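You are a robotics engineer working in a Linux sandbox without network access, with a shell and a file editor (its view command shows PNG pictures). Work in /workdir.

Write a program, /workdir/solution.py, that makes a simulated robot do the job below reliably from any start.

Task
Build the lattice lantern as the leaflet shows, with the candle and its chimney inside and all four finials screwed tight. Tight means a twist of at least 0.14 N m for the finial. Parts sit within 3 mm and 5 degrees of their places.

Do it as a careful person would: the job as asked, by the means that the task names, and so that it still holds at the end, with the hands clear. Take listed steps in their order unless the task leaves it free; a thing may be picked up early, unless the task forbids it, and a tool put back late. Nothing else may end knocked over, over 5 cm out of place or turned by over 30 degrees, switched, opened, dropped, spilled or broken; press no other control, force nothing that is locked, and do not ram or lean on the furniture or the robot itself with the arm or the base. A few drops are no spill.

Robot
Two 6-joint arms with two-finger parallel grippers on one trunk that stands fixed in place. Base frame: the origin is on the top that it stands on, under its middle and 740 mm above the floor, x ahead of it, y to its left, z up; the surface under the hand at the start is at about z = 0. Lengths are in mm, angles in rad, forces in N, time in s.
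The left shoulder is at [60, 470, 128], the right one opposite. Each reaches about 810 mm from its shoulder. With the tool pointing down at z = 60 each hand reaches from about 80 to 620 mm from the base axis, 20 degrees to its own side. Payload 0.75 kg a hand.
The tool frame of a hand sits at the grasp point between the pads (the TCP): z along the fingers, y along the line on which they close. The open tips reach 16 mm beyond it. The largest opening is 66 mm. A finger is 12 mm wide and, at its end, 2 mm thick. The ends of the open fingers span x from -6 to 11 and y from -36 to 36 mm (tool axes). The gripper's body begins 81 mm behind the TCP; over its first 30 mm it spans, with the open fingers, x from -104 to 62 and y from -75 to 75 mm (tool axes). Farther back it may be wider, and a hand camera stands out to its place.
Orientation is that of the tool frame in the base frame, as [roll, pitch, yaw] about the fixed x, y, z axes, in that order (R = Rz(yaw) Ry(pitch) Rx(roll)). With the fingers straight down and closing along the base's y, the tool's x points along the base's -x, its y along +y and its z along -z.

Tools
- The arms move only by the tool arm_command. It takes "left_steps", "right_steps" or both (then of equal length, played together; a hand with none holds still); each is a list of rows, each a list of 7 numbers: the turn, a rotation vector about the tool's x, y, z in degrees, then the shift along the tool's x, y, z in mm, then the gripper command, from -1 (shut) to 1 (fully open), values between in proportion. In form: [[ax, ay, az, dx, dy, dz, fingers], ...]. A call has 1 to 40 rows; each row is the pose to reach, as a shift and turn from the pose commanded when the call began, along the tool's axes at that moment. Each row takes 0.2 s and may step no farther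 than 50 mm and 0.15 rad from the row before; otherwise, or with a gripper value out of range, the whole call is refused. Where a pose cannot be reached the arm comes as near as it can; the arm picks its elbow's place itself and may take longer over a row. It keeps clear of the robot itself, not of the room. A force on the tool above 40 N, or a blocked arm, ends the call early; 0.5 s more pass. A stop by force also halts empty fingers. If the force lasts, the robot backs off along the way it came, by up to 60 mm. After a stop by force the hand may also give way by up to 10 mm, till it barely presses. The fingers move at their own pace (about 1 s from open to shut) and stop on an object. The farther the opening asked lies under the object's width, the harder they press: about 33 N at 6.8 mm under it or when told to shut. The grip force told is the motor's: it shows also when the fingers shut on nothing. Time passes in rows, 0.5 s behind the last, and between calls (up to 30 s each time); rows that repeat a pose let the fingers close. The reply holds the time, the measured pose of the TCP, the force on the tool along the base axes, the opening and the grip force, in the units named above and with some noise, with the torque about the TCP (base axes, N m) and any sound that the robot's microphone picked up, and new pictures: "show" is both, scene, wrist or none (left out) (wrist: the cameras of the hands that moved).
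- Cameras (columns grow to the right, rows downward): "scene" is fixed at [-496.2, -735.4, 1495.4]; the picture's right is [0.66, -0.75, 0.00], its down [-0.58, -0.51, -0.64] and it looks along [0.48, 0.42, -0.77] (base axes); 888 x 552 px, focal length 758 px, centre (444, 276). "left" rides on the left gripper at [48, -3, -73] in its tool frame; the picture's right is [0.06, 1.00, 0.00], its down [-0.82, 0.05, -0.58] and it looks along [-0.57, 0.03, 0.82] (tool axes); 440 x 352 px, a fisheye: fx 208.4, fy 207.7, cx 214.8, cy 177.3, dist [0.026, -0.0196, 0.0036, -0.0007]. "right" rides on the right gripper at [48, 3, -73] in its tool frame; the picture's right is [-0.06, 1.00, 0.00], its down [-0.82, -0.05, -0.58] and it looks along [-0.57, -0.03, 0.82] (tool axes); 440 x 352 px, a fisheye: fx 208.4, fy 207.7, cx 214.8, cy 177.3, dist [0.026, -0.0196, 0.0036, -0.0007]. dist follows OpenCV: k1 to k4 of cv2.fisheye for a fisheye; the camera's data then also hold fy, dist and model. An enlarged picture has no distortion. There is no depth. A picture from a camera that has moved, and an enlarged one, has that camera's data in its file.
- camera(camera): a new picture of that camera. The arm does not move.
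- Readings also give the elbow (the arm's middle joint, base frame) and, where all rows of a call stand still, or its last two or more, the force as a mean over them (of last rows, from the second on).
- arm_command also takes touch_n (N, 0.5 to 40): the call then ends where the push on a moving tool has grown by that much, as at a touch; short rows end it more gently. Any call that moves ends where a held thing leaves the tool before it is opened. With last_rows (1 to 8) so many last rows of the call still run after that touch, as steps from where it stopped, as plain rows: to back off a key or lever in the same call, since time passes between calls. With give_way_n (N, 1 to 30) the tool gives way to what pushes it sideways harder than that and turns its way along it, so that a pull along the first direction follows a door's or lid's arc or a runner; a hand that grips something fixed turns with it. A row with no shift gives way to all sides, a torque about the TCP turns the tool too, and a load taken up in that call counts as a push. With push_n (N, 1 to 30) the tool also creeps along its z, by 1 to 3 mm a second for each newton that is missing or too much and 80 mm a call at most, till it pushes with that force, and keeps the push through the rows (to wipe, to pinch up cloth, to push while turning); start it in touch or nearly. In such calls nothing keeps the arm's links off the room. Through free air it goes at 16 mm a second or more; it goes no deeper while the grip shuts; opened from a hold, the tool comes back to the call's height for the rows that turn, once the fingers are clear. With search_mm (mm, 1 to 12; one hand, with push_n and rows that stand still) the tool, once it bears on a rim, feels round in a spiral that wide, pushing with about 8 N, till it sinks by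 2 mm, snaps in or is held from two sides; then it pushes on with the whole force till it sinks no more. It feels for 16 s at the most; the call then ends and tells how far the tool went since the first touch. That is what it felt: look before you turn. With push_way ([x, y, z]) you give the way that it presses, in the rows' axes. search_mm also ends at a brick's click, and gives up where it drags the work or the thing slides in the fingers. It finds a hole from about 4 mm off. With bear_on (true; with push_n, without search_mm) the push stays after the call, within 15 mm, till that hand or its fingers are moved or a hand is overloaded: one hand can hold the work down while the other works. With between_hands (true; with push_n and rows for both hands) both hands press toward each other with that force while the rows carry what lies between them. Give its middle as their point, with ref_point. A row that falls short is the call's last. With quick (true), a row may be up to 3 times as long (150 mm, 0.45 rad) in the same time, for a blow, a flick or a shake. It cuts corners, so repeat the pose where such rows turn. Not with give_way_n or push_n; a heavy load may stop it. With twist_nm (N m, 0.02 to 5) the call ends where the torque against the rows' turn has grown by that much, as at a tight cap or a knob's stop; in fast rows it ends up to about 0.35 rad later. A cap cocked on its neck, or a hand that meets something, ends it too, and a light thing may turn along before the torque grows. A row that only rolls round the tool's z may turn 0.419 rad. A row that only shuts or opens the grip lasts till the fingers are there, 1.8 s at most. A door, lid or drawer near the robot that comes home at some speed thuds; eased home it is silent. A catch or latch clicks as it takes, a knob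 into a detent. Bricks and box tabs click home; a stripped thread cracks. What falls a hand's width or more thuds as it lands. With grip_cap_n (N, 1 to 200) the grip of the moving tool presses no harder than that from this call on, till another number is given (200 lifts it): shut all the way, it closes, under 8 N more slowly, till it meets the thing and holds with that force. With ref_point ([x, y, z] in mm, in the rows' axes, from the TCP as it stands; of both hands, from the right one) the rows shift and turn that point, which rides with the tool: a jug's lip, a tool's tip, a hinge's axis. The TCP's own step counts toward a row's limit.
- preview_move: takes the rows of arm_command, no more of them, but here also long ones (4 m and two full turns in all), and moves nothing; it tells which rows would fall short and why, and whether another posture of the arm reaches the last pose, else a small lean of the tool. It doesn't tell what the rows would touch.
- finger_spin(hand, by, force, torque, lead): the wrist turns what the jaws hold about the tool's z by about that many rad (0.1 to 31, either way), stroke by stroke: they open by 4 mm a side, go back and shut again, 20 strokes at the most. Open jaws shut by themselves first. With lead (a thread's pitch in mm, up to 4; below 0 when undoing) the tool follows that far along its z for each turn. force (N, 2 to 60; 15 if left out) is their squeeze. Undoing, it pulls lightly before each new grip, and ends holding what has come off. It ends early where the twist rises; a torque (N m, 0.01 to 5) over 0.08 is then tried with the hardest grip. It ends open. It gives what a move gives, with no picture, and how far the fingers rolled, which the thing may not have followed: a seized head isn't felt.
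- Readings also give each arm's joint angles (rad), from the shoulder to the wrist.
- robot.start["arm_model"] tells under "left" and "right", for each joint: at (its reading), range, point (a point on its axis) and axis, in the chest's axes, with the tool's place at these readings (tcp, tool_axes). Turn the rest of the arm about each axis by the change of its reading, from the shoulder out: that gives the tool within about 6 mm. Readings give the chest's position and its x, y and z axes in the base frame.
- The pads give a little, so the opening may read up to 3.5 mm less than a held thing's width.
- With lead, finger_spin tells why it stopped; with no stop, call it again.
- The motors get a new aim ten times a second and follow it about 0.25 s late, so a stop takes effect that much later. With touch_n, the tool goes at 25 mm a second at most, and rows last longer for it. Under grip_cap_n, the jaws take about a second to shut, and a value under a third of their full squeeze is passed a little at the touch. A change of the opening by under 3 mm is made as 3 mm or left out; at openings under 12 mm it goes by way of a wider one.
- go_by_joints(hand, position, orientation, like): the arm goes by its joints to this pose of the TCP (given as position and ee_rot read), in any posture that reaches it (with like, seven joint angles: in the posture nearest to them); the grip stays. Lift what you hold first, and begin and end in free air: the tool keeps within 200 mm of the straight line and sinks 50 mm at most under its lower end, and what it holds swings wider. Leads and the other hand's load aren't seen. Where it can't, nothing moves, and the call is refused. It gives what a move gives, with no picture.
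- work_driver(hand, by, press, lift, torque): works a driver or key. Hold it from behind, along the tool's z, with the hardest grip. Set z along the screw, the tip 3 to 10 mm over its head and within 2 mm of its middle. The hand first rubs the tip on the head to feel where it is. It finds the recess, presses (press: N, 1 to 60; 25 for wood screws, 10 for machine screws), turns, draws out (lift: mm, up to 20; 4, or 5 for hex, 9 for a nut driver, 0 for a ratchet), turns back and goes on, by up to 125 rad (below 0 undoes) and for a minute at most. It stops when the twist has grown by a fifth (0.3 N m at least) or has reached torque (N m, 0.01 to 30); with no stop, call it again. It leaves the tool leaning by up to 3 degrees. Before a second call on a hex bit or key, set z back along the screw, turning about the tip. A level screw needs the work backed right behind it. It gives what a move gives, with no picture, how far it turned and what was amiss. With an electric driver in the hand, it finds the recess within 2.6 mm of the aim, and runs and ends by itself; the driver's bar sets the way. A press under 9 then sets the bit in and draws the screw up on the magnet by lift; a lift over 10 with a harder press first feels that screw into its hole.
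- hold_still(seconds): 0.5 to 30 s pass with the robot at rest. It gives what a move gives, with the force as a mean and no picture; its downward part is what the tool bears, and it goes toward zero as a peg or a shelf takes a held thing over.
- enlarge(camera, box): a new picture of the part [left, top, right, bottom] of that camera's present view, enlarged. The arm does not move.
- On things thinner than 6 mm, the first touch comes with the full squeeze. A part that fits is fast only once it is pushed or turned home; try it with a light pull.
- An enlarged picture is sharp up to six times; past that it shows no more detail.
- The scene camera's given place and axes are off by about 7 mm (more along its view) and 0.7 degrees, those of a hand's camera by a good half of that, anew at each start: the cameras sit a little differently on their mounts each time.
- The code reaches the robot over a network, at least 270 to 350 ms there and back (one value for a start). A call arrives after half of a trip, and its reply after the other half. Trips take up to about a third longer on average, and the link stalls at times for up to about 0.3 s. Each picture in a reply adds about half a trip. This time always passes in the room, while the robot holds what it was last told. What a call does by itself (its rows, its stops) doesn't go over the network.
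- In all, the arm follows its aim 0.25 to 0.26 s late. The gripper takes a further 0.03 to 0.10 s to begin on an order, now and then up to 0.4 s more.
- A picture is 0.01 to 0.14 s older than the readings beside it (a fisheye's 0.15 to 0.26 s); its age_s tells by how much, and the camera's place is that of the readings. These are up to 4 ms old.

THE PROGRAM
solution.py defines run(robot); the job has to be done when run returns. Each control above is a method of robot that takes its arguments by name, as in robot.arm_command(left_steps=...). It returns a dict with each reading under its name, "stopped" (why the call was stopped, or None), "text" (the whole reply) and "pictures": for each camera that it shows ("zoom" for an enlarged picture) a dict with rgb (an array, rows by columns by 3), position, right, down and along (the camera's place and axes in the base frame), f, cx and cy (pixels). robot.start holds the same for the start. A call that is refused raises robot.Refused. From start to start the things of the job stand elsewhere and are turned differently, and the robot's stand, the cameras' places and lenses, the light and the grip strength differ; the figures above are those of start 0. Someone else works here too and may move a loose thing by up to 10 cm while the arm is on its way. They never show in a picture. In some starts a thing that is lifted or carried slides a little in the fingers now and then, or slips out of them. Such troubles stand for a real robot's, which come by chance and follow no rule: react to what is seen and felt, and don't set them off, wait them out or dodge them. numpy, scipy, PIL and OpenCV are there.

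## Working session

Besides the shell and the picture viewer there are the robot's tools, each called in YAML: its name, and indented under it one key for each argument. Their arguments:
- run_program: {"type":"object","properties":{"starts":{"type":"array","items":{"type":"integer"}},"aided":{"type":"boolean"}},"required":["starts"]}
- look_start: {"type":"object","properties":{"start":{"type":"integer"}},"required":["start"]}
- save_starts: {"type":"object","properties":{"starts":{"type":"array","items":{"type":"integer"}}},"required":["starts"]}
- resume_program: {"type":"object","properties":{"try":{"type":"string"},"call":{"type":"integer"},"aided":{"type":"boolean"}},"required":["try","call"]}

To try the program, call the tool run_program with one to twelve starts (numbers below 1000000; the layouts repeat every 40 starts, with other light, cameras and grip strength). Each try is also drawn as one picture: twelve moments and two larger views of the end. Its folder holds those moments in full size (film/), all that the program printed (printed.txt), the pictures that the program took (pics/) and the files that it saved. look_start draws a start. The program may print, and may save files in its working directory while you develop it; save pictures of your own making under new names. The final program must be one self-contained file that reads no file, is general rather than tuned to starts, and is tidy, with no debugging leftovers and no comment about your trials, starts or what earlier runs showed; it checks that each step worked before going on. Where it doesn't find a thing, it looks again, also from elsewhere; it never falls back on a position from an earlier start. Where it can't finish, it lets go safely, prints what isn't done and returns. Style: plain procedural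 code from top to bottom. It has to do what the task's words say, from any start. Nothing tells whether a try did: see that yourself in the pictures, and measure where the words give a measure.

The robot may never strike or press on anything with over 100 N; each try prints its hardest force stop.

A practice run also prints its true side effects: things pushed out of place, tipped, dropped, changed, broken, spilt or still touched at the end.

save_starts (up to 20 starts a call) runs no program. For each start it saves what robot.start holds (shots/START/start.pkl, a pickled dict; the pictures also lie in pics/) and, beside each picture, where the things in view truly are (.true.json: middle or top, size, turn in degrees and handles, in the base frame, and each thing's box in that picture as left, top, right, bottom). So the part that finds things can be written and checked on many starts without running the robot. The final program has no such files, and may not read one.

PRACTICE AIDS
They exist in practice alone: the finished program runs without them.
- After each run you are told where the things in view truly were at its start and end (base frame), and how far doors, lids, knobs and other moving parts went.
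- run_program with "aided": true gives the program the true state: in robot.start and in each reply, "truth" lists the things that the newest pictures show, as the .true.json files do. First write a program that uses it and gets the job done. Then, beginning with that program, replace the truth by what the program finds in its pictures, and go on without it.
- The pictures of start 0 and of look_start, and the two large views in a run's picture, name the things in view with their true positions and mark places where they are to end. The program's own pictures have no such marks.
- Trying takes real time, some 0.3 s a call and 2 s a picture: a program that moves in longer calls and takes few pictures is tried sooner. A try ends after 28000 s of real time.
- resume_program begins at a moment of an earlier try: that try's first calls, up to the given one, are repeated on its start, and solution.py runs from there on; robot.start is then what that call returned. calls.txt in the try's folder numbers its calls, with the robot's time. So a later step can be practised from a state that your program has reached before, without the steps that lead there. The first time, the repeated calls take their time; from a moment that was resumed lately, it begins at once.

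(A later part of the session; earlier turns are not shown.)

```bash
cd /workdir && cat src/i_job.py src/g_grasp.py
```

```text
# ---------------------------------------------------------------- the job

def loose_things(*kinds):
    return [thing for thing in THINGS if thing["kind"] in kinds and "seat" not in thing]


def look_afresh(*kinds):
    THINGS[:] = all_but(*loose_things(*kinds))
    look_for(kinds, [WORK_AREA])


def plans_for(seat):
    """Ways to get on with a seat: a move straight to it or, failing that, to a spot from where it can go on."""
    kind, goal = seat["kind"], place_of(seat)
    tilts = (0, {"finial": 0, "panel": 90}.get(kind, 70))
    if "part" in seat:
        period = 2 * np.pi / PARTS[kind]["turns"]
        return [dict(way, seat=seat, drop=0, end=goal @ turn(z=round(yaw_of(inverse(goal) @ way["start"]) / period) * period))
                for way in takings(seat["part"], surroundings(seat["part"]), tilts)]
    hands = [hand for hand in HANDS if SIDE[hand] * seat["T"][1, 3] > -10]
    loose = sorted(loose_things(kind), key=lambda thing: -SIDE[hands[0]] * thing["T"][1, 3])
    drops = (0, 10, 20, 30) if kind in ("post", "panel") else (0,)
    plans = ranked([dict(plan, seat=seat) for thing in loose for solids in [surroundings(thing)]
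                    for plan in moves(takings(thing, solids, tilts), goal, solids, seat["hover"], drops)])
    for thing in loose if kind != "panel" else ():
        plans = plans or moves_aside(thing, hands) or plans_to_free(thing)
    return plans


def plans_to_free(thing):
    """Ways to move a thing to any open place, or else to move away a neighbour that is in the way of that."""
    plans = moves_aside(thing, HANDS) or (moves_aside(thing, HANDS, True) if lean_of(thing["T"]) > 1 else [])
    for other in loose_things(*MOVABLE) if not plans and not takings(thing, surroundings(thing)) else ():
        if not plans and takings(thing, surroundings(thing, other)):
            plans = moves_aside(other, HANDS, lean_of(other["T"]) > 1)
    return plans


def carry_out(plans):
    plan = CELL["under way"] = best_of(plans)
    if "seat" in plan:
        plan["seat"]["hand"] = plan["hand"]
        insert(plan)
    else:
        grasp(plan)
        rise(plan["hand"], LIFT)
        set_down(plan, plan["end"])
        let_go(plan)
    del CELL["under way"]
    if "seat" not in plan:
        check_place(plan["hand"], plan["thing"])


def recover():
    """After a move that broke off: put back what is still held, draw back, and find out where the part is."""
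    if "under way" not in CELL:
        return
    plan = CELL["under way"]
    hand, thing, seat = plan["hand"], plan["thing"], plan.get("seat")
    if ARMS[hand]["adrift"]:
        fix_command(hand)
    held = ARMS[hand]["held"] and ARMS[hand]["width"] > plan["width"] / 2 and thing["kind"] != "rod"
    FAILED.append(plan["end" if held else "start"] @ plan["grip"])
    over = seat and length(difference(thing["T"], place_of(seat))[:2]) < 10
    if over and (not held or has_entered(thing, seat)):
        seat["part"], thing["seat"] = thing, seat
    if held and "seat" not in thing:
        set_down(plan, plan["start"])
    del CELL["under way"]
    let_go(plan, 130 if "seat" in thing and seat["T"][2, 3] + seat["entry"] < 100 else LIFT)
    if "seat" not in thing and thing["kind"] != "rod":
        check_place(hand, thing)


def persist(step, tries):
    """Repeat a step till it reports that it is done. Where a hand has met something, look what has been moved."""
    for _ in range(tries):
        try:
            recover()
            if CELL.pop("bumped", False) and "board" in CELL:
                look_afresh("frame", *MOVABLE)
            if step():
                return
        except (Setback, CELL["robot"].Refused) as setback:
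            print(f"Trying again: {setback}.")
    raise Setback("it did not work in many tries")


def fill(seat):
    """One move towards filling a seat. Tells whether it is filled."""
    if "part" in seat and is_seated(seat, seat["hand"]):
        return True
    if "part" in seat and seat["kind"] == "post":
        jog(seat)
    elif plans := plans_for(seat):
        carry_out(plans)
    else:
        look_afresh(seat["kind"])
    return False


HOME = np.array([283.0, 2.0])
MOVABLE = ("cup", "candle", "chimney", "hood", "finial")


def in_the_way(thing):
    """Whether a thing lies where the lantern is to stand, or could not be taken beside it."""
    built = {"kind": "lantern" if thing["kind"] in ("finial", "hood") else "base", "T": shift(*HOME, 12)}
    fixtures = [other for other in THINGS if other["kind"] not in RESTS]
    return gap([thing], bodies([built])) < 12 or not takings(thing, solids_of(fixtures + [built]))


def pull_towards(goal):
    """Pull the base by one of its rods, where that brings it nearer to the goal and square. Tells whether it did."""
    base, finials = CELL["base"], loose_things("finial")
    solids, pulls = surroundings(base, *finials)[1], [(base["T"], None)]
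    for (x, y), angle in product(RODS, np.radians([0, -22, 22, -45, 45])):
        way = apply(turn(z=angle), unit((x, y, 0)))
        for distance in range(5, 35 if angle else 100, 5):
            T = base["T"] @ pose((x, y, 0) + distance * way) @ turn(z=distance * np.sin(angle) / 225) @ shift(-x, -y)
            if gap([dict(base, T=T)], solids) < min(7, gap([base], solids)):
                break
            pulls.append((T, shift(x, y)))

    def cost(T, corner):
        crowding = sum(max(0, 95 - np.abs(apply(inverse(T), middle_of(finial))).max()) for finial in finials)
        effort = 0 if corner is None else 1.5 + 0.3 * CELL["pulls"] ** 2
        return length(T[:2, 3] - goal) ** 2 / 30 + 500 * yaw_of(T) ** 2 + crowding ** 2 / 14 + effort

    T, corner = min(pulls, key=lambda option: cost(*option))
    if corner is not None:
        pull({"kind": "rod", "T": base["T"] @ corner}, shift(*((T - base["T"]) @ corner)[:2, 3]))
    return corner is not None


def draw_near():
    """One move towards having the base where both hands reach all of it. Tells whether it is there."""
    base, blockers = CELL["base"], [thing for thing in loose_things(*MOVABLE) if in_the_way(thing)]
    for thing in blockers:
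        if plans := plans_to_free(thing):
            carry_out(plans)
            return False
    for thing in blockers:
        thing["waits"] = thing.get("waits", 0) + 1
        if thing["waits"] < 4 and takings(thing, surroundings(thing, base)):
            pull_towards(base["T"][:2, 3] + 45 * unit((base["T"] - thing["T"])[:2, 3]))
            return False
    return not pull_towards(HOME)


def pull(rod, motion):
    plan = CELL["under way"] = best_of(takings(rod, surroundings()))
    base, hand, before = CELL["base"], plan["hand"], rod["T"]
    grasp(plan)
    move_straight(hand, shift(z=2) @ motion @ tool_pose(hand), 4)
    let_go(plan)
    del CELL["under way"]
    CELL["pulls"] += 1
    base["T"] = shift(*(rod["T"] - before)[:2, 3]) @ base["T"]
    free = freedom([base], [3, 3, 0, 0, 0, 0.1], rod["T"][:3, 3])
    views = look_at(around(base, 25), (hand, "scene"))
    if refit(views, [base], [free], (25, 8, 3, 1.5)) < 0.4:
        cast_about(views, [base], [base], [15, 15, 0, 0, 0, 0.12], base["T"][:3, 3])


def begin(robot):
    pictures = robot.start["pictures"]
    CELL.update(robot=robot, calls=-1, pulls=0, cameras=CAMERAS, lenses=pictures, scene=camera_pose(pictures["scene"]))
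    for hand in HANDS:
        ARMS[hand] = {"stand": SHOULDERS[hand], "zero": np.zeros(6), "held": None, "opening": 66.0,
                      "adrift": True, "parked": False}
    take_readings(robot.start)
    for hand, arm in ARMS.items():
        arm["mount"] = arm["given mount"] = inverse(arm["read"]) @ camera_pose(pictures[hand])
    THINGS[:] = [ROOM, MARGIN, UNKNOWN]


def get_bearings():
    park_both()
    find_base()
    calibrate()
    THINGS.append(CELL["base"])
    return True


def take_stock():
    """Find the parts. Finials that are hidden now can wait till the board is clearer."""
    look_for(COUNTS, [WORK_AREA])
    return not any(missing(kind) for kind in COUNTS if kind != "finial")


def withdraw():
    park_both()
    return True


def release(hand):
    """The last resort: lower what the hand holds onto whatever is under it, and open the fingers."""
    thing = ARMS[hand]["held"]
    with suppress(Setback, CELL["robot"].Refused):
        while thing and gap(moving_parts(hand), surroundings(thing)[0]) > 4:
            move_straight(hand, shift(z=-gap(moving_parts(hand), surroundings(thing)[0])) @ tool_pose(hand), 4)
    ARMS[hand]["held"] = None
    with suppress(Setback, CELL["robot"].Refused):
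        set_fingers(hand, 66)


def run(robot):
    begin(robot)
    steps = [("finding the base", get_bearings, 3), ("finding the parts", take_stock, 3),
             ("drawing the base near", draw_near, 20)]
    steps += [(seat["kind"], partial(fill, seat), 12) for seat in SEATS]
    try:
        while steps:
            persist(*steps[0][1:])
            del steps[0]
        print("The lantern is built and its finials are tight.")
    except Setback as setback:
        print(f"Giving up: {setback}. Not done: {', '.join(step[0] for step in steps)}.")
    try:
        persist(withdraw, 4)
    except Setback:
        print("The hands could not be taken back to their rest.")
        for hand in HANDS:
            release(hand)
# ---------------------------------------------------------------- choosing grasps

PAD = np.array([3.0, 0.0, 10.0])
LIFT = 45.0
FAILED = []


def pinches(width, spots, tilts, twists=(0,)):
    """Poses of the tool in a part's own axes: the pads at a spot, the hand tilted from the part's top by so many
    degrees and, over a part that lies, twisted about the vertical."""
    return [{"width": width, "tilt": tilt, "merit": -0.04 * abs(tilt - 15) - 0.15 * abs(twist),
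             "grip": pose(spot) @ turn(x=np.radians(twist)) @ turn(y=np.pi + np.radians(tilt)) @ pose(-PAD)}
            for spot, tilt, twist in product(spots, tilts, twists)]


PARTS = {  # the grip force, the equal turns round the part's axis, the lean in degrees from which it rights itself
    kind: {"squeeze": squeeze, "turns": turns, "rocks": rocks, "pinches": ways} for kind, squeeze, turns, rocks, ways in (
        ("rod", 33, 24, 0, pinches(5, [(0, 0, 142)], range(-20, 31, 10))),
        ("cup", 20, 24, 0, pinches(60, [(0, 0, 12)], range(-30, 41, 10))),
        ("candle", 25, 24, 8, pinches(32, [(0, 0, 49)], range(-110, 111, 10)) + pinches(32, [(0, 0, 20)], [70, 90, 110])
         + pinches(32, [(0, 0, 20)], [-70, -90, -110])
         + pinches(60, [(8, y, 30) for y in (0, -7, 7)], [55, 70, 90, 110, 125], [90, -90])),
        ("chimney", 22, 24, 0, pinches(52, [(0, 0, 92)], range(-110, 111, 10))),
        ("post", 33, 4, 0, pinches(22, [(0, 0, 115)], [-90, *range(-65, 66, 5), 90])),
        ("post foot", 0, 4, 0, pinches(22, [(0, 0, 76)], range(-10, 21, 5))),
        ("panel", 33, 2, 0, pinches(5, [(x, 0, 112) for x in (0, -25, 25)], range(-90, 91, 10))),
        ("frame", 33, 4, 0, pinches(30, [(0, 52, 7.5), (0, -52, 7.5)], range(-30, 31, 10))),
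        ("hood", 25, 4, 0, pinches(23, [(0, 0, 42)], range(-30, 41, 10))),
        ("finial", 33, 24, 24, pinches(21, [(-3, 0, 9)], [0]) + pinches(21, [(1, 0, 9)], [30, 60, 70])
         + pinches(21, [(-1, 0, 9)], [-30, -60, -70]) + pinches(21, [(0, 0, 6)], [100, 130, 160, -100, -130, -160])
         + pinches(25, [(0, 0, 6)], [70, 100, 130, -70, -100, -130], [25, -25])
         + pinches(30, [(0, 0, 13)], [70, 100, 130, -70, -100, -130], [55, -55])
         + pinches(30, [(0, y, 13) for y in (0, -4, 4)], [95, -95], [90, 72, -72])))}


def solids_of(things):
    """The solids of the things: with the table and the board, and without."""
    return bodies(things), bodies([thing for thing in things if thing["kind"] not in ("room", "board")])


def surroundings(*left_out):
    return solids_of(all_but(*left_out))


def merit(hand, tool, heights, opening, solids):
    """How good it is to move the hand straight up or down through these heights above the pose tool."""
    postures = [reach(hand, shift(z=height) @ tool) for height in heights] if abs(tool[2, 1]) < 0.3 else [None]
    if any(joints is None for joints in postures) or np.ptp(postures, axis=0).max() > 1.2:
        return -np.inf
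    room = 20.0
    for joints in postures:
        parts = arm_parts(hand, joints, opening)
        room = min(gap(parts[1:3], solids[0], room), gap(parts[3:], solids[1], room) + 3)
        if room < 4 or gap(parts[3:], solids[0], 0) < 0:
            return -np.inf
    if room < 20 and gap([dict(parts[2], T=shift(z=z) @ parts[2]["T"]) for z in (30, 60, 90)], solids[1], 4) < 4:
        return -np.inf
    failures = sum(length(difference(tool, T) * (1, 1, 1, 60, 60, 60)) < 25 for T in FAILED)
    return 12 * np.log(room / 20) + min(map(comfort, postures)) - 100 * tool[2, 1] ** 2 - 6 * failures


def best_turn(way, grip, T, heights, spare, solids):
    """Of the poses in which a thing at T looks the same, the one that suits the grip best, with its merit."""
    turns = PARTS[way["thing"]["kind"]]["turns"]
    level = np.arctan2(T[2, 1], T[2, 0]) if turns > 4 else 0
    poses = [T @ turn(z=level + 2 * np.pi * k / turns) for k in range(turns)]
    merits = [merit(way["hand"], S @ grip, heights, min(66, way["width"] + spare), solids) for S in poses]
    return max(merits), poses[np.argmax(merits)]


def ranked(plans):
    return sorted([plan for plan in plans if plan["merit"] > -np.inf], key=lambda plan: -plan["merit"])


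def best_of(plans):
    if not plans:
        raise Setback("no hand can take the part as it lies")
    return plans[0]


def takings(thing, solids, tilts=(0, 180), hands=HANDS):
    """The ways to take a thing where it is, the best first. Lying posts and chimneys have no upper end."""
    kind, poses, found = thing["kind"], [thing["T"]], []
    if kind in ("post", "chimney") and lean_of(thing["T"]) > 1:
        poses.append(end_for_end(thing))
    for hand, pinch, T in product(hands, PARTS[kind]["pinches"], poses):
        if tilts[0] <= abs(pinch["tilt"]) <= tilts[1]:
            way = dict(pinch, hand=hand, thing=thing)
            worth, start = best_turn(way, pinch["grip"], T, (0, LIFT / 2, LIFT), 14, solids)
            found.append(dict(way, merit=pinch["merit"] + worth, start=start))
    return ranked(found)


def moves(ways, goal, solids, hover=LIFT, drops=(0,), rocks=0):
    """The ways that also serve to lower the thing to goal from hover mm above, and let it go some drop higher."""
    found = []
    for way, drop in product(ways, drops):
        lean = np.clip(np.radians(abs(way["tilt"]) - 38) - lean_of(goal), 0, np.radians(rocks))
        rock, raised = turn(y=-np.sign(way["tilt"]) * lean), shift(z=way["width"] / 2 * np.sin(lean) * (1 + lean_of(goal)))
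        worth, end = best_turn(way, rock @ way["grip"], raised @ goal, np.linspace(drop, hover, 4), 8, solids)
        found.append(dict(way, merit=way["merit"] + worth - 0.4 * drop, end=end @ rock, drop=drop))
    return ranked(found)


def free_spots(thing, radius, solids, hands):
    """Level places out of the lantern's way with room for a thing, those at the easiest reach of the hands first."""
    spots, random = [], np.random.default_rng(CELL["calls"])
    for x, y in random.uniform((105, -480), (470, 380), (500, 2)):
        levels = ground(np.array(square(radius + 12, 0, x, y)))
        if np.ptp(levels) == 0 and np.abs((x, y) - HOME).max() > 115 + radius:
            T = shift(x, y, levels[0])
            if gap([{"kind": "finial", "T": T}], solids[1], radius + 25) >= radius + 25:
                spots.append(T)
    return sorted(spots, key=lambda T: max(abs(length((T - SHOULDERS[hand])[:2, 3]) - 380) for hand in hands))


def moves_aside(thing, hands, lying=False):
    """Ways to stand or lay a thing on a free spot from which one of the hands can take it on."""
    kind, solids, found = thing["kind"], surroundings(thing), []
    ways, corners = takings(thing, solids, (0, 180 if lying else 90)), SHAPES[kind]["corners"]
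    ways = [way for hand in HANDS for way in [way for way in ways if way["hand"] == hand][:5]]
    lean = turn(y=np.radians(RESTS[kind][int(lying)][0]))
    rest = pose(-middle_of({"kind": kind, "T": lean}) * (1, 1, 0) - UP * apply(lean, corners)[:, 2].min()) @ lean
    for hand in hands if ways else ():
        shared = [hand] if any(way["hand"] == hand for way in ways) else HANDS
        for count, spot in enumerate(free_spots(thing, length(apply(rest, corners)[:, :2]).max(), solids, shared)[:80]):
            if count < 12 or not found:
                goal = spot @ turn(z=np.arctan2(*(SHOULDERS[hand] - spot)[1::-1, 3]) + 0.5 * (count % 3 - 1)) @ rest
                for onward in takings({"kind": kind, "T": goal}, solids, (60, 60) if lying else (0, 0), [hand])[:1]:
                    found += [dict(plan, merit=plan["merit"] + onward["merit"])
                              for plan in moves(ways, goal, solids, rocks=PARTS[kind]["rocks"])]
    return ranked(found)
```

```bash
cd /workdir && cat src/d_arm.py src/e_look.py
```

```text
# ---------------------------------------------------------------- what the program knows, and the arms' geometry

CELL = {}
ARMS = {}
THINGS = []
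ROOM, MARGIN, UNKNOWN = [{"kind": kind, "T": np.eye(4)} for kind in ("room", "margin", "unknown")]
SHOULDERS = {hand: shift(60, 470 * SIDE[hand], 128) for hand in HANDS}
LIMITS = np.array([[-2.6, -1.5, 0.6, -2.8, 0.25, -2.95], [2.6, 1.1, 2.85, 2.8, 2.15, 2.95]])
LEVERS = np.array([550, 550, 450, 250, 250, 120])


class Setback(Exception):
    """A step did not work out as planned."""


def links(joints):
    """The poses of the upper arm, the forearm and the tool, as seen from the shoulder."""
    upper = turn(z=joints[0]) @ turn(y=joints[1])
    fore = upper @ shift(59.55, 0, 300) @ turn(y=joints[2] - np.pi / 2) @ turn(x=joints[3])
    return upper, fore, fore @ shift(300) @ turn(y=joints[4] + np.pi / 2) @ turn(z=joints[5]) @ shift(z=199.8)


def joints_for(T):
    """The joint angles that bring the tool to T, as seen from the shoulder."""
    x, y, z = T[:3, 3] - 199.8 * T[:3, 2]
    bend = np.arccos(np.clip((x * x + y * y + z * z - 305.85 ** 2 - 300 ** 2) / (2 * 305.85 * 300), -1, 1))
    rise = np.arctan2(np.hypot(x, y), z) - np.arctan2(300 * np.sin(bend), 305.85 + 300 * np.cos(bend))
    wrist = turn(y=np.pi / 2 - rise - bend) @ turn(z=-np.arctan2(y, x)) @ T
    return np.array([np.arctan2(y, x), rise - 0.19595, bend + 0.19595, np.arctan2(wrist[1, 2], -wrist[2, 2]),
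                     np.arccos(np.clip(wrist[0, 2], -1, 1)), np.arctan2(wrist[0, 1], -wrist[0, 0])])


def tool_pose(hand, joints=None):
    arm = ARMS[hand]
    return arm["stand"] @ links((arm["joints"] if joints is None else joints) + arm["zero"])[2]


def overhead(joints):
    """Whether the wrist is so nearly above the shoulder that the arm might swing over backwards."""
    return 305.85 * np.sin(joints[1] + 0.19595) + 300 * np.sin(joints[1] + joints[2]) < 80


def reach(hand, T, slack=0.0):
    """The joint readings at which the tool truly is at T, or None where it cannot get there."""
    joints = joints_for(inverse(ARMS[hand]["stand"]) @ T) - ARMS[hand]["zero"]
    slack = slack * np.array([1, 1, 3, 2, 0.5, 1.3])
    return None if overhead(joints) or np.any((joints < LIMITS[0] - slack) | (joints > LIMITS[1] + slack)) else joints


def posture(hand, T):
    joints = reach(hand, T, 0.1)
    if joints is None:
        raise Setback(f"the {hand} hand does not reach that far")
    return joints


def arm_parts(hand, joints=None, width=None):
    arm = ARMS[hand]
    upper, fore, tool = [arm["stand"] @ T for T in links((arm["joints"] if joints is None else joints) + arm["zero"])]
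    width = width or max(arm["width"], arm["opening"])
    return [{"kind": "upper arm", "T": upper}, {"kind": "forearm", "T": fore}, {"kind": "hand", "T": tool},
            {"kind": "finger+", "T": tool @ shift(y=width / 2)}, {"kind": "finger-", "T": tool @ shift(y=-width / 2)}]


def moving_parts(hand, joints=None):
    """The forearm, the hand and what it holds."""
    arm, parts = ARMS[hand], arm_parts(hand, joints)[1:]
    return parts + ([{"kind": arm["held"]["kind"], "T": parts[1]["T"] @ arm["grasp"]}] if arm["held"] else [])


def all_but(*left_out):
    return [thing for thing in THINGS if not any(thing is other for other in left_out)]


# ---------------------------------------------------------------- clearance and routes

def bodies(things):
    """The solids of the things where they stand, gathered for gap()."""
    found = [(body, thing["T"], inverse(thing["T"])) for thing in things for body in SHAPES[thing["kind"]]["solids"]]
    planes = [body["planes"] @ back for body, _, back in found]
    return {"planes": planes, "all planes": np.vstack(planes), "firsts": np.cumsum([0] + [len(p) for p in planes[:-1]]),
            "points": [body["points"] @ T.T for body, T, _ in found],
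            "middles": np.array([T @ body["middle"] for body, T, _ in found]),
            "radii": np.array([body["radius"] for body, _, _ in found])}


def gap(things, obstacles, enough=30.0):
    """The clearance between things and obstacles, up to enough; below zero where they overlap."""
    for thing in things:
        for body in SHAPES[thing["kind"]]["solids"]:
            middle = thing["T"] @ body["middle"]
            apart = np.maximum(np.maximum.reduceat(obstacles["all planes"] @ middle, obstacles["firsts"]),
                               length(obstacles["middles"] - middle) - obstacles["radii"])
            near = np.flatnonzero(apart - body["radius"] < enough)
            if len(near):
                points, planes = thing["T"] @ body["points"].T, body["planes"] @ inverse(thing["T"])
            for k in near:
                enough = min(enough, (obstacles["planes"][k] @ points).max(0).min(),
                             (planes @ obstacles["points"][k].T).max(0).min())
    return enough


def between(start, goal, stride):
    return np.linspace(start, goal, 2 + int(length((goal - start) * LEVERS) / stride))[1:]


def route(hand, goal):
    """Postures that lead the arm, and what it holds, round everything else to the posture goal."""
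    ends = [ARMS[hand]["joints"], goal]
    obstacles = bodies(all_but(ARMS[hand]["held"]) + arm_parts(OTHER[hand]))
    room = [gap(moving_parts(hand, end), obstacles) - 3 for end in ends]

    def clear(a, b):
        for joints in between(a, b, 20)[::-1]:
            needed = min([20] + [r + 0.12 * length((joints - end) * LEVERS) for r, end in zip(room, ends)])
            if overhead(joints) or gap(moving_parts(hand, joints), obstacles, needed) < needed:
                return False
        return True

    random = np.random.default_rng(CELL["calls"])
    trees = [[[end]] for end in ends]
    for attempt in range(900):
        spread = min(1.0, 0.1 + attempt / 100) * random.uniform(0.2, 1)
        via = ends[0] + np.clip(random.uniform(-0.4, 1.4), 0, 1) * (goal - ends[0])
        via = np.clip(via + spread * random.normal([0, -0.5, -0.1, 0, 0, 0], [0.3, 0.3, 0.3, 0.4, 0.4, 0.6]), *LIMITS)
        via, joined = via if attempt else goal, []
        for tree in trees:
            branch = min(tree, key=lambda path: length((path[-1] - via) * LEVERS))
            if clear(branch[-1], via):
                tree.append(branch + [via])
                joined.append(tree[-1])
        if len(joined) == 2:
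            rest, path = joined[0][1:] + joined[1][-2::-1], [ends[0]]
            while rest:
                k = next(k for k in reversed(range(len(rest))) if k == 0 or clear(path[-1], rest[k]))
                path, rest = path + [rest[k]], rest[k + 1:]
            return path[1:]
    raise Setback(f"no free way for the {hand} arm")


# ---------------------------------------------------------------- moving the arms

def take_readings(reply):
    CELL["calls"] += 1
    for hand, arm in ARMS.items():
        arm["read"] = pose(reply[f"{hand}_position"], Rotation.from_euler("xyz", reply[f"{hand}_ee_rot"]).as_matrix())
        arm.update(joints=joints_for(inverse(SHOULDERS[hand]) @ arm["read"]), width=reply[f"{hand}_width"],
                   twist=-arm["read"][:3, 2] @ reply[f"{hand}_wrist_torque"])
        if arm["held"]:
            arm["held"]["T"] = tool_pose(hand) @ arm["grasp"]
    return reply


def fix_command(hand):
    """Give the arm an absolute pose, since rows count from the commanded pose and that is not reported."""
    arm = ARMS[hand]
    arm["command"] = shift(z=6) @ arm["read"]
    try:
        take_readings(CELL["robot"].go_by_joints(
            hand=hand, position=arm["command"][:3, 3].tolist(),
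            orientation=Rotation.from_matrix(arm["command"][:3, :3]).as_euler("xyz").tolist()))
        arm["adrift"] = False
    except CELL["robot"].Refused:
        arm["command"] = arm["read"]


def lead_of(hand):
    """How far the joints' commands lie ahead of their readings."""
    return joints_for(inverse(SHOULDERS[hand]) @ ARMS[hand]["command"]) - ARMS[hand]["joints"]


def friction(joints):
    """The leads at which the joints begin to move backwards and forwards."""
    radius = length(apply(links(joints)[2], (0, 0, -140))[:2])
    return np.array([[-3, -8 - 0.08 * radius, -15, -5, -7, -4], [3, -3, 3, 5, 2, 4]]) / 1000


def commands_for(hand, path):
    """The poses to command for a path of postures: each leads by as much as the joints' friction holds back."""
    last, poses = ARMS[hand]["joints"], []
    lead = np.clip(lead_of(hand), *friction(last) + np.outer([-1, 1], [0.004, 0.008, 0.008, 0.01, 0.008, 0.008]))
    for joints in path:
        step, last = joints - last, joints
        missing = np.where(step < 0, *friction(joints)) - lead
        most = np.abs(step) * np.where(missing * step > 0, [0.5, 3, 0.6, 0.3, 0.3, 0.3], 0.2)
        lead = lead + np.clip(missing, -most, most)
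        poses.append(SHOULDERS[hand] @ links(joints + lead)[2])
    return poses


def send(hand, poses, **options):
    """Command the poses row by row. A stop on the way is a setback, and resets the commands of both arms."""
    arm = ARMS[hand]
    arm["parked"] = False
    for batch in [poses[first:first + 40] for first in range(0, len(poses), 40)]:
        steps = [difference(inverse(arm["command"]) @ T, np.eye(4)) for T in batch]
        rows = [np.r_[np.degrees(step[3:]), step[:3], arm["opening"] / 33 - 1].tolist() for step in steps]
        reply = take_readings(CELL["robot"].arm_command(**{f"{hand}_steps": rows}, **options))
        if reply["stopped"] or any("out of reach" in key for key in reply):
            for either in ARMS.values():
                either.update(command=either["read"], adrift=True)
            CELL["bumped"] = CELL.get("bumped") or "force" in str(reply["stopped"])
            raise Setback(reply["stopped"] or f"the {hand} arm fell short")
        arm["command"] = batch[-1]
        if arm["held"] and arm["width"] < 1.5:
            raise Setback(f"the {arm['held']['kind']} has slipped out of the fingers")


def relax(hand):
    """Take the push off the arm, so that it stays where it is when the fingers open."""
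    joints = ARMS[hand]["joints"]
    send(hand, [SHOULDERS[hand] @ links(joints + friction(joints).mean(0))[2]])


def follow(hand, path, stride=45):
    rows = [joints for a, b in zip([ARMS[hand]["joints"]] + path, path) for joints in
            np.linspace(a, b, 2 + int(max(length((b - a) * LEVERS) / stride, np.abs(b - a).max() / 0.12)))[1:]]
    poses = [ARMS[hand]["command"]]
    for T in commands_for(hand, rows):
        step = difference(T, poses[-1])
        count = 1 + int(max(length(step[:3]) / 49, length(step[3:]) / 0.148))
        poses += [nudged(poses[-1], step * k / count) for k in range(1, count + 1)]
    send(hand, poses[1:])


def way_up(hand, joints):
    """Postures straight above this one, up to where the hand is clear of the things round it, also when it opens."""
    things, path = bodies(all_but(ROOM, MARGIN, ARMS[hand]["held"])), []
    others = bodies([ROOM, MARGIN] + arm_parts(OTHER[hand]))
    while gap(moving_parts(hand, joints) + arm_parts(hand, joints, 66)[3:], things) < 20:
        joints = reach(hand, shift(z=10) @ tool_pose(hand, joints), 0.05)
        if joints is None or gap(arm_parts(hand, joints)[1:], others) < 0:
            break
        path.append(joints)
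    return path


def travel(hand, goal, opening=66.0):
    """Go to a posture: slowly up into the open, across by a free way, and slowly down."""
    arm = ARMS[hand]
    if arm["adrift"]:
        fix_command(hand)
    follow(hand, way_up(hand, arm["joints"]))
    arm["opening"] = arm["opening"] if arm["held"] else opening
    down = way_up(hand, goal)[::-1] + [goal]
    path = [arm["joints"]] + route(hand, down[0])
    follow(hand, [between(*path[:2], 15)[0], *path[1:-1], *between(*path[-2:], 10)[1:][-3:], *down])


def park(hand):
    arm = ARMS[hand]
    if not arm["parked"]:
        travel(hand, np.array([-0.1 * SIDE[hand], -0.6, 1.65, 0, 1.5, np.clip(arm["joints"][5], -1.6, 1.6)]))
        arm["parked"] = True


def park_both():
    for hand in sorted(HANDS, key=lambda hand: -ARMS[hand]["read"][2, 3]):
        park(hand)


def move_straight(hand, T, stride=15):
    """Move the tool to T along a line, and ease in at the end."""
    step, poses, left = difference(tool_pose(hand), T), [], 0.0
    distance = length(step[:3]) + 10 * stride * length(step[3:]) + 0.01
    while left < distance:
        poses.insert(0, nudged(T, step * left / distance))
        left += min(stride, 1.2 + left / 3)
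    follow(hand, [posture(hand, S) for S in poses], 70)


def set_fingers(hand, opening, force=200):
    ARMS[hand]["opening"] = float(np.clip(opening, 0, 66))
    send(hand, [ARMS[hand]["command"]] * 3, grip_cap_n=force)


def servo(hand, T, point, gain=0.7):
    """One small step of the tool towards T that cares most for where point (tool frame) lies sideways."""
    joints, offset = ARMS[hand]["joints"], pose(point)
    here = tool_pose(hand) @ offset
    care = np.array([1, 1, 0.5, 50, 50, 50])
    slopes = np.array([difference(tool_pose(hand, joints + 1e-3 * e) @ offset, here) * 1e3 * care for e in np.eye(6)]).T
    error = difference(T @ offset, here) * care
    step = np.linalg.solve(slopes.T @ slopes + 25 * np.eye(6), slopes.T @ error)
    if -0.025 < step[1] < 0:  # the shoulder does not rise by so little: the other joints make up for it
        step = np.linalg.solve(slopes.T @ slopes + np.diag([25, 1e9, 25, 25, 25, 25]), slopes.T @ error)
    follow(hand, [joints + gain * step])


# ---------------------------------------------------------------- taking pictures

def camera_place(camera, joints=None):
    return CELL["scene"] if camera == "scene" else tool_pose(camera, joints) @ ARMS[camera]["mount"]


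def lens_pixels(camera, T, points):
    """Where the points lie in a camera's whole picture, and which of them are in it."""
    lens, local = CELL["lenses"][camera], apply(inverse(T), points)
    angle = np.arctan2(length(local[:, :2]), local[:, 2])
    if camera == "scene":
        radius = np.tan(angle)
    else:
        radius = angle * np.polyval([*lens["dist"][::-1], 1], angle ** 2)
    pixels = (lens["cx"], lens["cy"]) + lens["f"] * radius[:, None] * unit(local[:, :2])
    return pixels, (angle < 0.95) & np.all((pixels > 0) & (pixels < lens["rgb"].shape[1::-1]), 1)


def robot_parts():
    return [dict(part, shrink=-1.0) for hand in HANDS for part in arm_parts(hand)]


def snap(camera, points):
    """An enlarged picture round the points, as a list with one view, or with none where the camera misses them."""
    T, size = camera_place(camera), np.array(CELL["lenses"][camera]["rgb"].shape[1::-1])
    pixels, within = lens_pixels(camera, T, points)
    if camera not in CELL["cameras"] or not within.any():
        return []
    low, high = np.clip(pixels.min(0), 0, size), np.clip(pixels.max(0), 0, size)
    half = np.maximum((high - low) / 2, size[1] / 12)
    middle = np.clip((low + high) / 2, half, size - half)
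    reply = CELL["robot"].enlarge(camera=camera, box=np.r_[middle - half, middle + half].round(1).tolist())
    CELL["calls"] += 1
    return [dict(make_view(reply["pictures"]["zoom"], T), robot=robot_parts(), camera=camera,
                 believed=T, focus=np.mean(points, 0), range=length(np.mean(points, 0) - T[:3, 3]))]


def look_at(points, cameras):
    return [view for camera in cameras for view in snap(camera, points)]


def ball(centre, radius):
    return np.asarray(centre) + radius * unit(np.mgrid[-1:2, -1:2, -1:2].reshape(3, -1).T)


def middle_of(thing):
    corners = SHAPES[thing["kind"]]["corners"]
    return apply(thing["T"], (corners.min(0) + corners.max(0)) / 2)


def around(thing, margin):
    """Points that enclose a thing with a margin."""
    corners = apply(thing["T"], SHAPES[thing["kind"]]["corners"])
    return np.vstack([corners + margin * unit(corners - middle_of(thing)), middle_of(thing)])


def viewpoints(hand, target, distances, elevations, count=400):
    """Random postures from which the hand's camera sees target past its fingertips."""
    random = np.random.default_rng(CELL["calls"])
    for _ in range(count):
        T = (pose(target) @ turn(z=random.uniform(-np.pi, np.pi)) @ turn(y=np.pi / 2 + random.uniform(*elevations))
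             @ turn(z=random.uniform(-np.pi, np.pi)) @ shift(z=-random.uniform(*distances)) @ turn(y=0.15)
             @ pose(-ARMS[hand]["mount"][:3, 3]))
        joints = reach(hand, T, -0.05)
        if joints is not None and abs(joints[3]) < 1.7:
            yield joints


def comfort(joints):
    """Zero for a posture well within the arm's reach, and less near its limits."""
    return -30 * max(0, 1.0 - joints[2]) - 15 * max(0, 0.6 - joints[4]) - abs(joints[3]) ** 2 - 0.3 * abs(joints[5])


def watch(hand, focus, postures, distances=(150, 330), elevations=(0.3, 0.9), views=()):
    """Bring an idle hand to where it sees the focus from a new side, clear of the other arm in these postures."""
    other = [part for joints in postures for part in moving_parts(OTHER[hand], joints)]
    obstacles, sights = bodies(THINGS + other), all_but(ARMS[OTHER[hand]]["held"]) + other[:4]
    first = unit((camera_place(OTHER[hand], postures[0])[:3, 3] - focus)[:2])

    def worth(joints):
        eye = camera_place(hand, joints)[:3, 3]
        room = gap(moving_parts(hand, joints), obstacles, 45)
        likeness = [2 * unit(eye - focus) @ unit(view["T"][:3, 3] - focus) for view in views]
        return (min(room - 45, 5 * (room - 30)) / 10 - 6 * hidden(eye, ball(focus, 25), sights).mean() + comfort(joints) / 3
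                - 2 * max(likeness, default=unit((eye - focus)[:2]) @ first) ** 2 - length(eye - focus) / 60)

    travel(hand, max(viewpoints(hand, focus, distances, elevations, 1000), key=worth, default=ARMS[hand]["joints"]))


# ---------------------------------------------------------------- calibration of arms and cameras on the lantern's base

ERRORS = np.r_[1, 7, 7, 0.01, 0.01, 0.015, 0, 0.01, 0.01, 0.035, 0.035, 0.035, [4] * 3, [0.006] * 3]


def sighting(view, thing):
    """The camera's pose from a fitted thing, with a weight that tells how sure each part of that pose is."""
    edges = find_edges(view, thing, [thing], 1.5)
    slopes = edge_slopes(edges, freedom([view], [1] * 6, axes=thing["T"][:3, :3]))
    score = match(np.zeros((1, 6)), slopes, edges["offset"], edges["strength"], np.hypot(0.7, 0.25 * edges["scale"]))[0]
    doubt = np.linalg.inv(slopes.T * score * edges["weight"] @ slopes + 1e-3 * np.eye(6))
    doubt = 2 * doubt + np.diag([0.2] * 3 + [0.0007] * 3) ** 2
    return {"T": inverse(thing["T"]) @ view["T"], "weight": np.linalg.cholesky(np.linalg.inv(doubt)).T,
            "hand": view["camera"], "joints": ARMS[view["camera"]]["joints"], "of": thing["kind"]}


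def adjust(sightings):
    """Find the base's place and each arm's stand, joint zeros and camera mount from the sightings that agree."""
    base = CELL["base"]
    guess = base["T"]

    def misfit(x):
        base["T"] = nudged(guess, np.array([40 * x[0], 40 * x[1], 0, 0, 0, 0.1 * x[2]]))
        for (hand, arm), errors in zip(ARMS.items(), x[3:].reshape(2, -1) * ERRORS):
            arm.update(stand=nudged(SHOULDERS[hand], errors[:6]), zero=errors[6:12],
                       mount=nudged(arm["given mount"], errors[12:]))
        expected = [inverse(base["T"]) @ camera_place(s["hand"], s["joints"]) if s["of"] == "base"
                    else ARMS[s["hand"]]["mount"] for s in sightings]
        return np.concatenate([x] + [s["weight"] @ difference(s["T"], T) for s, T in zip(sightings, expected)])

    while sightings:
        best = least_squares(misfit, np.zeros(3 + 2 * len(ERRORS)), x_scale=100, ftol=1e-3).x
        misfits = length(misfit(best)[len(best):].reshape(-1, 6))
        if misfits.max() < 9:
            break
        sightings = [s for s, miss in zip(sightings, misfits) if miss < misfits.max()]
    return sightings


def base_as_seen(views, rough):
    """The base where it seems to be in views from a camera whose pose is not yet known well."""
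    seen = dict(CELL["base"])
    if rough:
        refit(views, [seen], [freedom([seen], [12, 12, 12, 0.03, 0.03, 0.03], views[0]["T"][:3, 3])], (45, 12, 4))
    for size in (12, 7):
        cast_about(views, [seen], [seen], size * np.array([1, 1, 1, 0.004, 0.004, 0.004]), middle_of(seen))
    return seen


def calibrate():
    """Look at the base and at the fingertips from several postures, since the readings are millimetres off."""
    base, sightings, scenes = CELL["base"], [], []
    for hand in HANDS:
        obstacles = bodies(THINGS + arm_parts(OTHER[hand]))
        choices = [joints for joints in viewpoints(hand, middle_of(base), (280, 380), (0.8, 1.5), 1500)
                   if gap(moving_parts(hand, joints), obstacles) >= 30]
        chosen = [min(choices, key=lambda joints: length(joints[3:] - (0, 1.3, 0)))]
        for _ in range(6):
            chosen.append(max(choices, key=lambda joints: length((chosen - joints) * (2, 1, 1, 1, 1.5, 0.8)).min()))
        for joints in sorted(chosen, key=lambda joints: joints[5]):
            travel(hand, joints)
            rough = sum(s["hand"] == hand and s["of"] == "base" for s in sightings) < 2
            for view in snap(hand, around(base, 40 if rough else 12)):
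                seen = base_as_seen([view], rough)
                if seen["support"] > 0.54:
                    sightings.append(sighting(view, seen))
            tips = {"kind": "finger tips", "T": tool_pose(hand)}
            for view in snap(hand, apply(tips["T"], block(-10, 20, -48, 48, 0, 20))) if rough else []:
                view["robot"] = []
                if fit([view], [tips], [], [freedom([view], [4, 4, 4, 0.005, 0.005, 0.005])], (12, 3, 1.5)) > 0.45:
                    sightings.append(sighting(view, tips))
            agreed = adjust(sightings)
        if sum(s["hand"] == hand and s["of"] == "base" for s in agreed) < 5:
            raise Setback(f"the {hand} camera did not make out the base")
        scenes += snap("scene", around(base, 45))
        park(hand)
    seen = base_as_seen(scenes + snap("scene", around(base, 45)), True)
    CELL.update(scene=base["T"] @ inverse(seen["T"]) @ CELL["scene"], cameras=CAMERAS if seen["support"] > 0.52 else HANDS)
```

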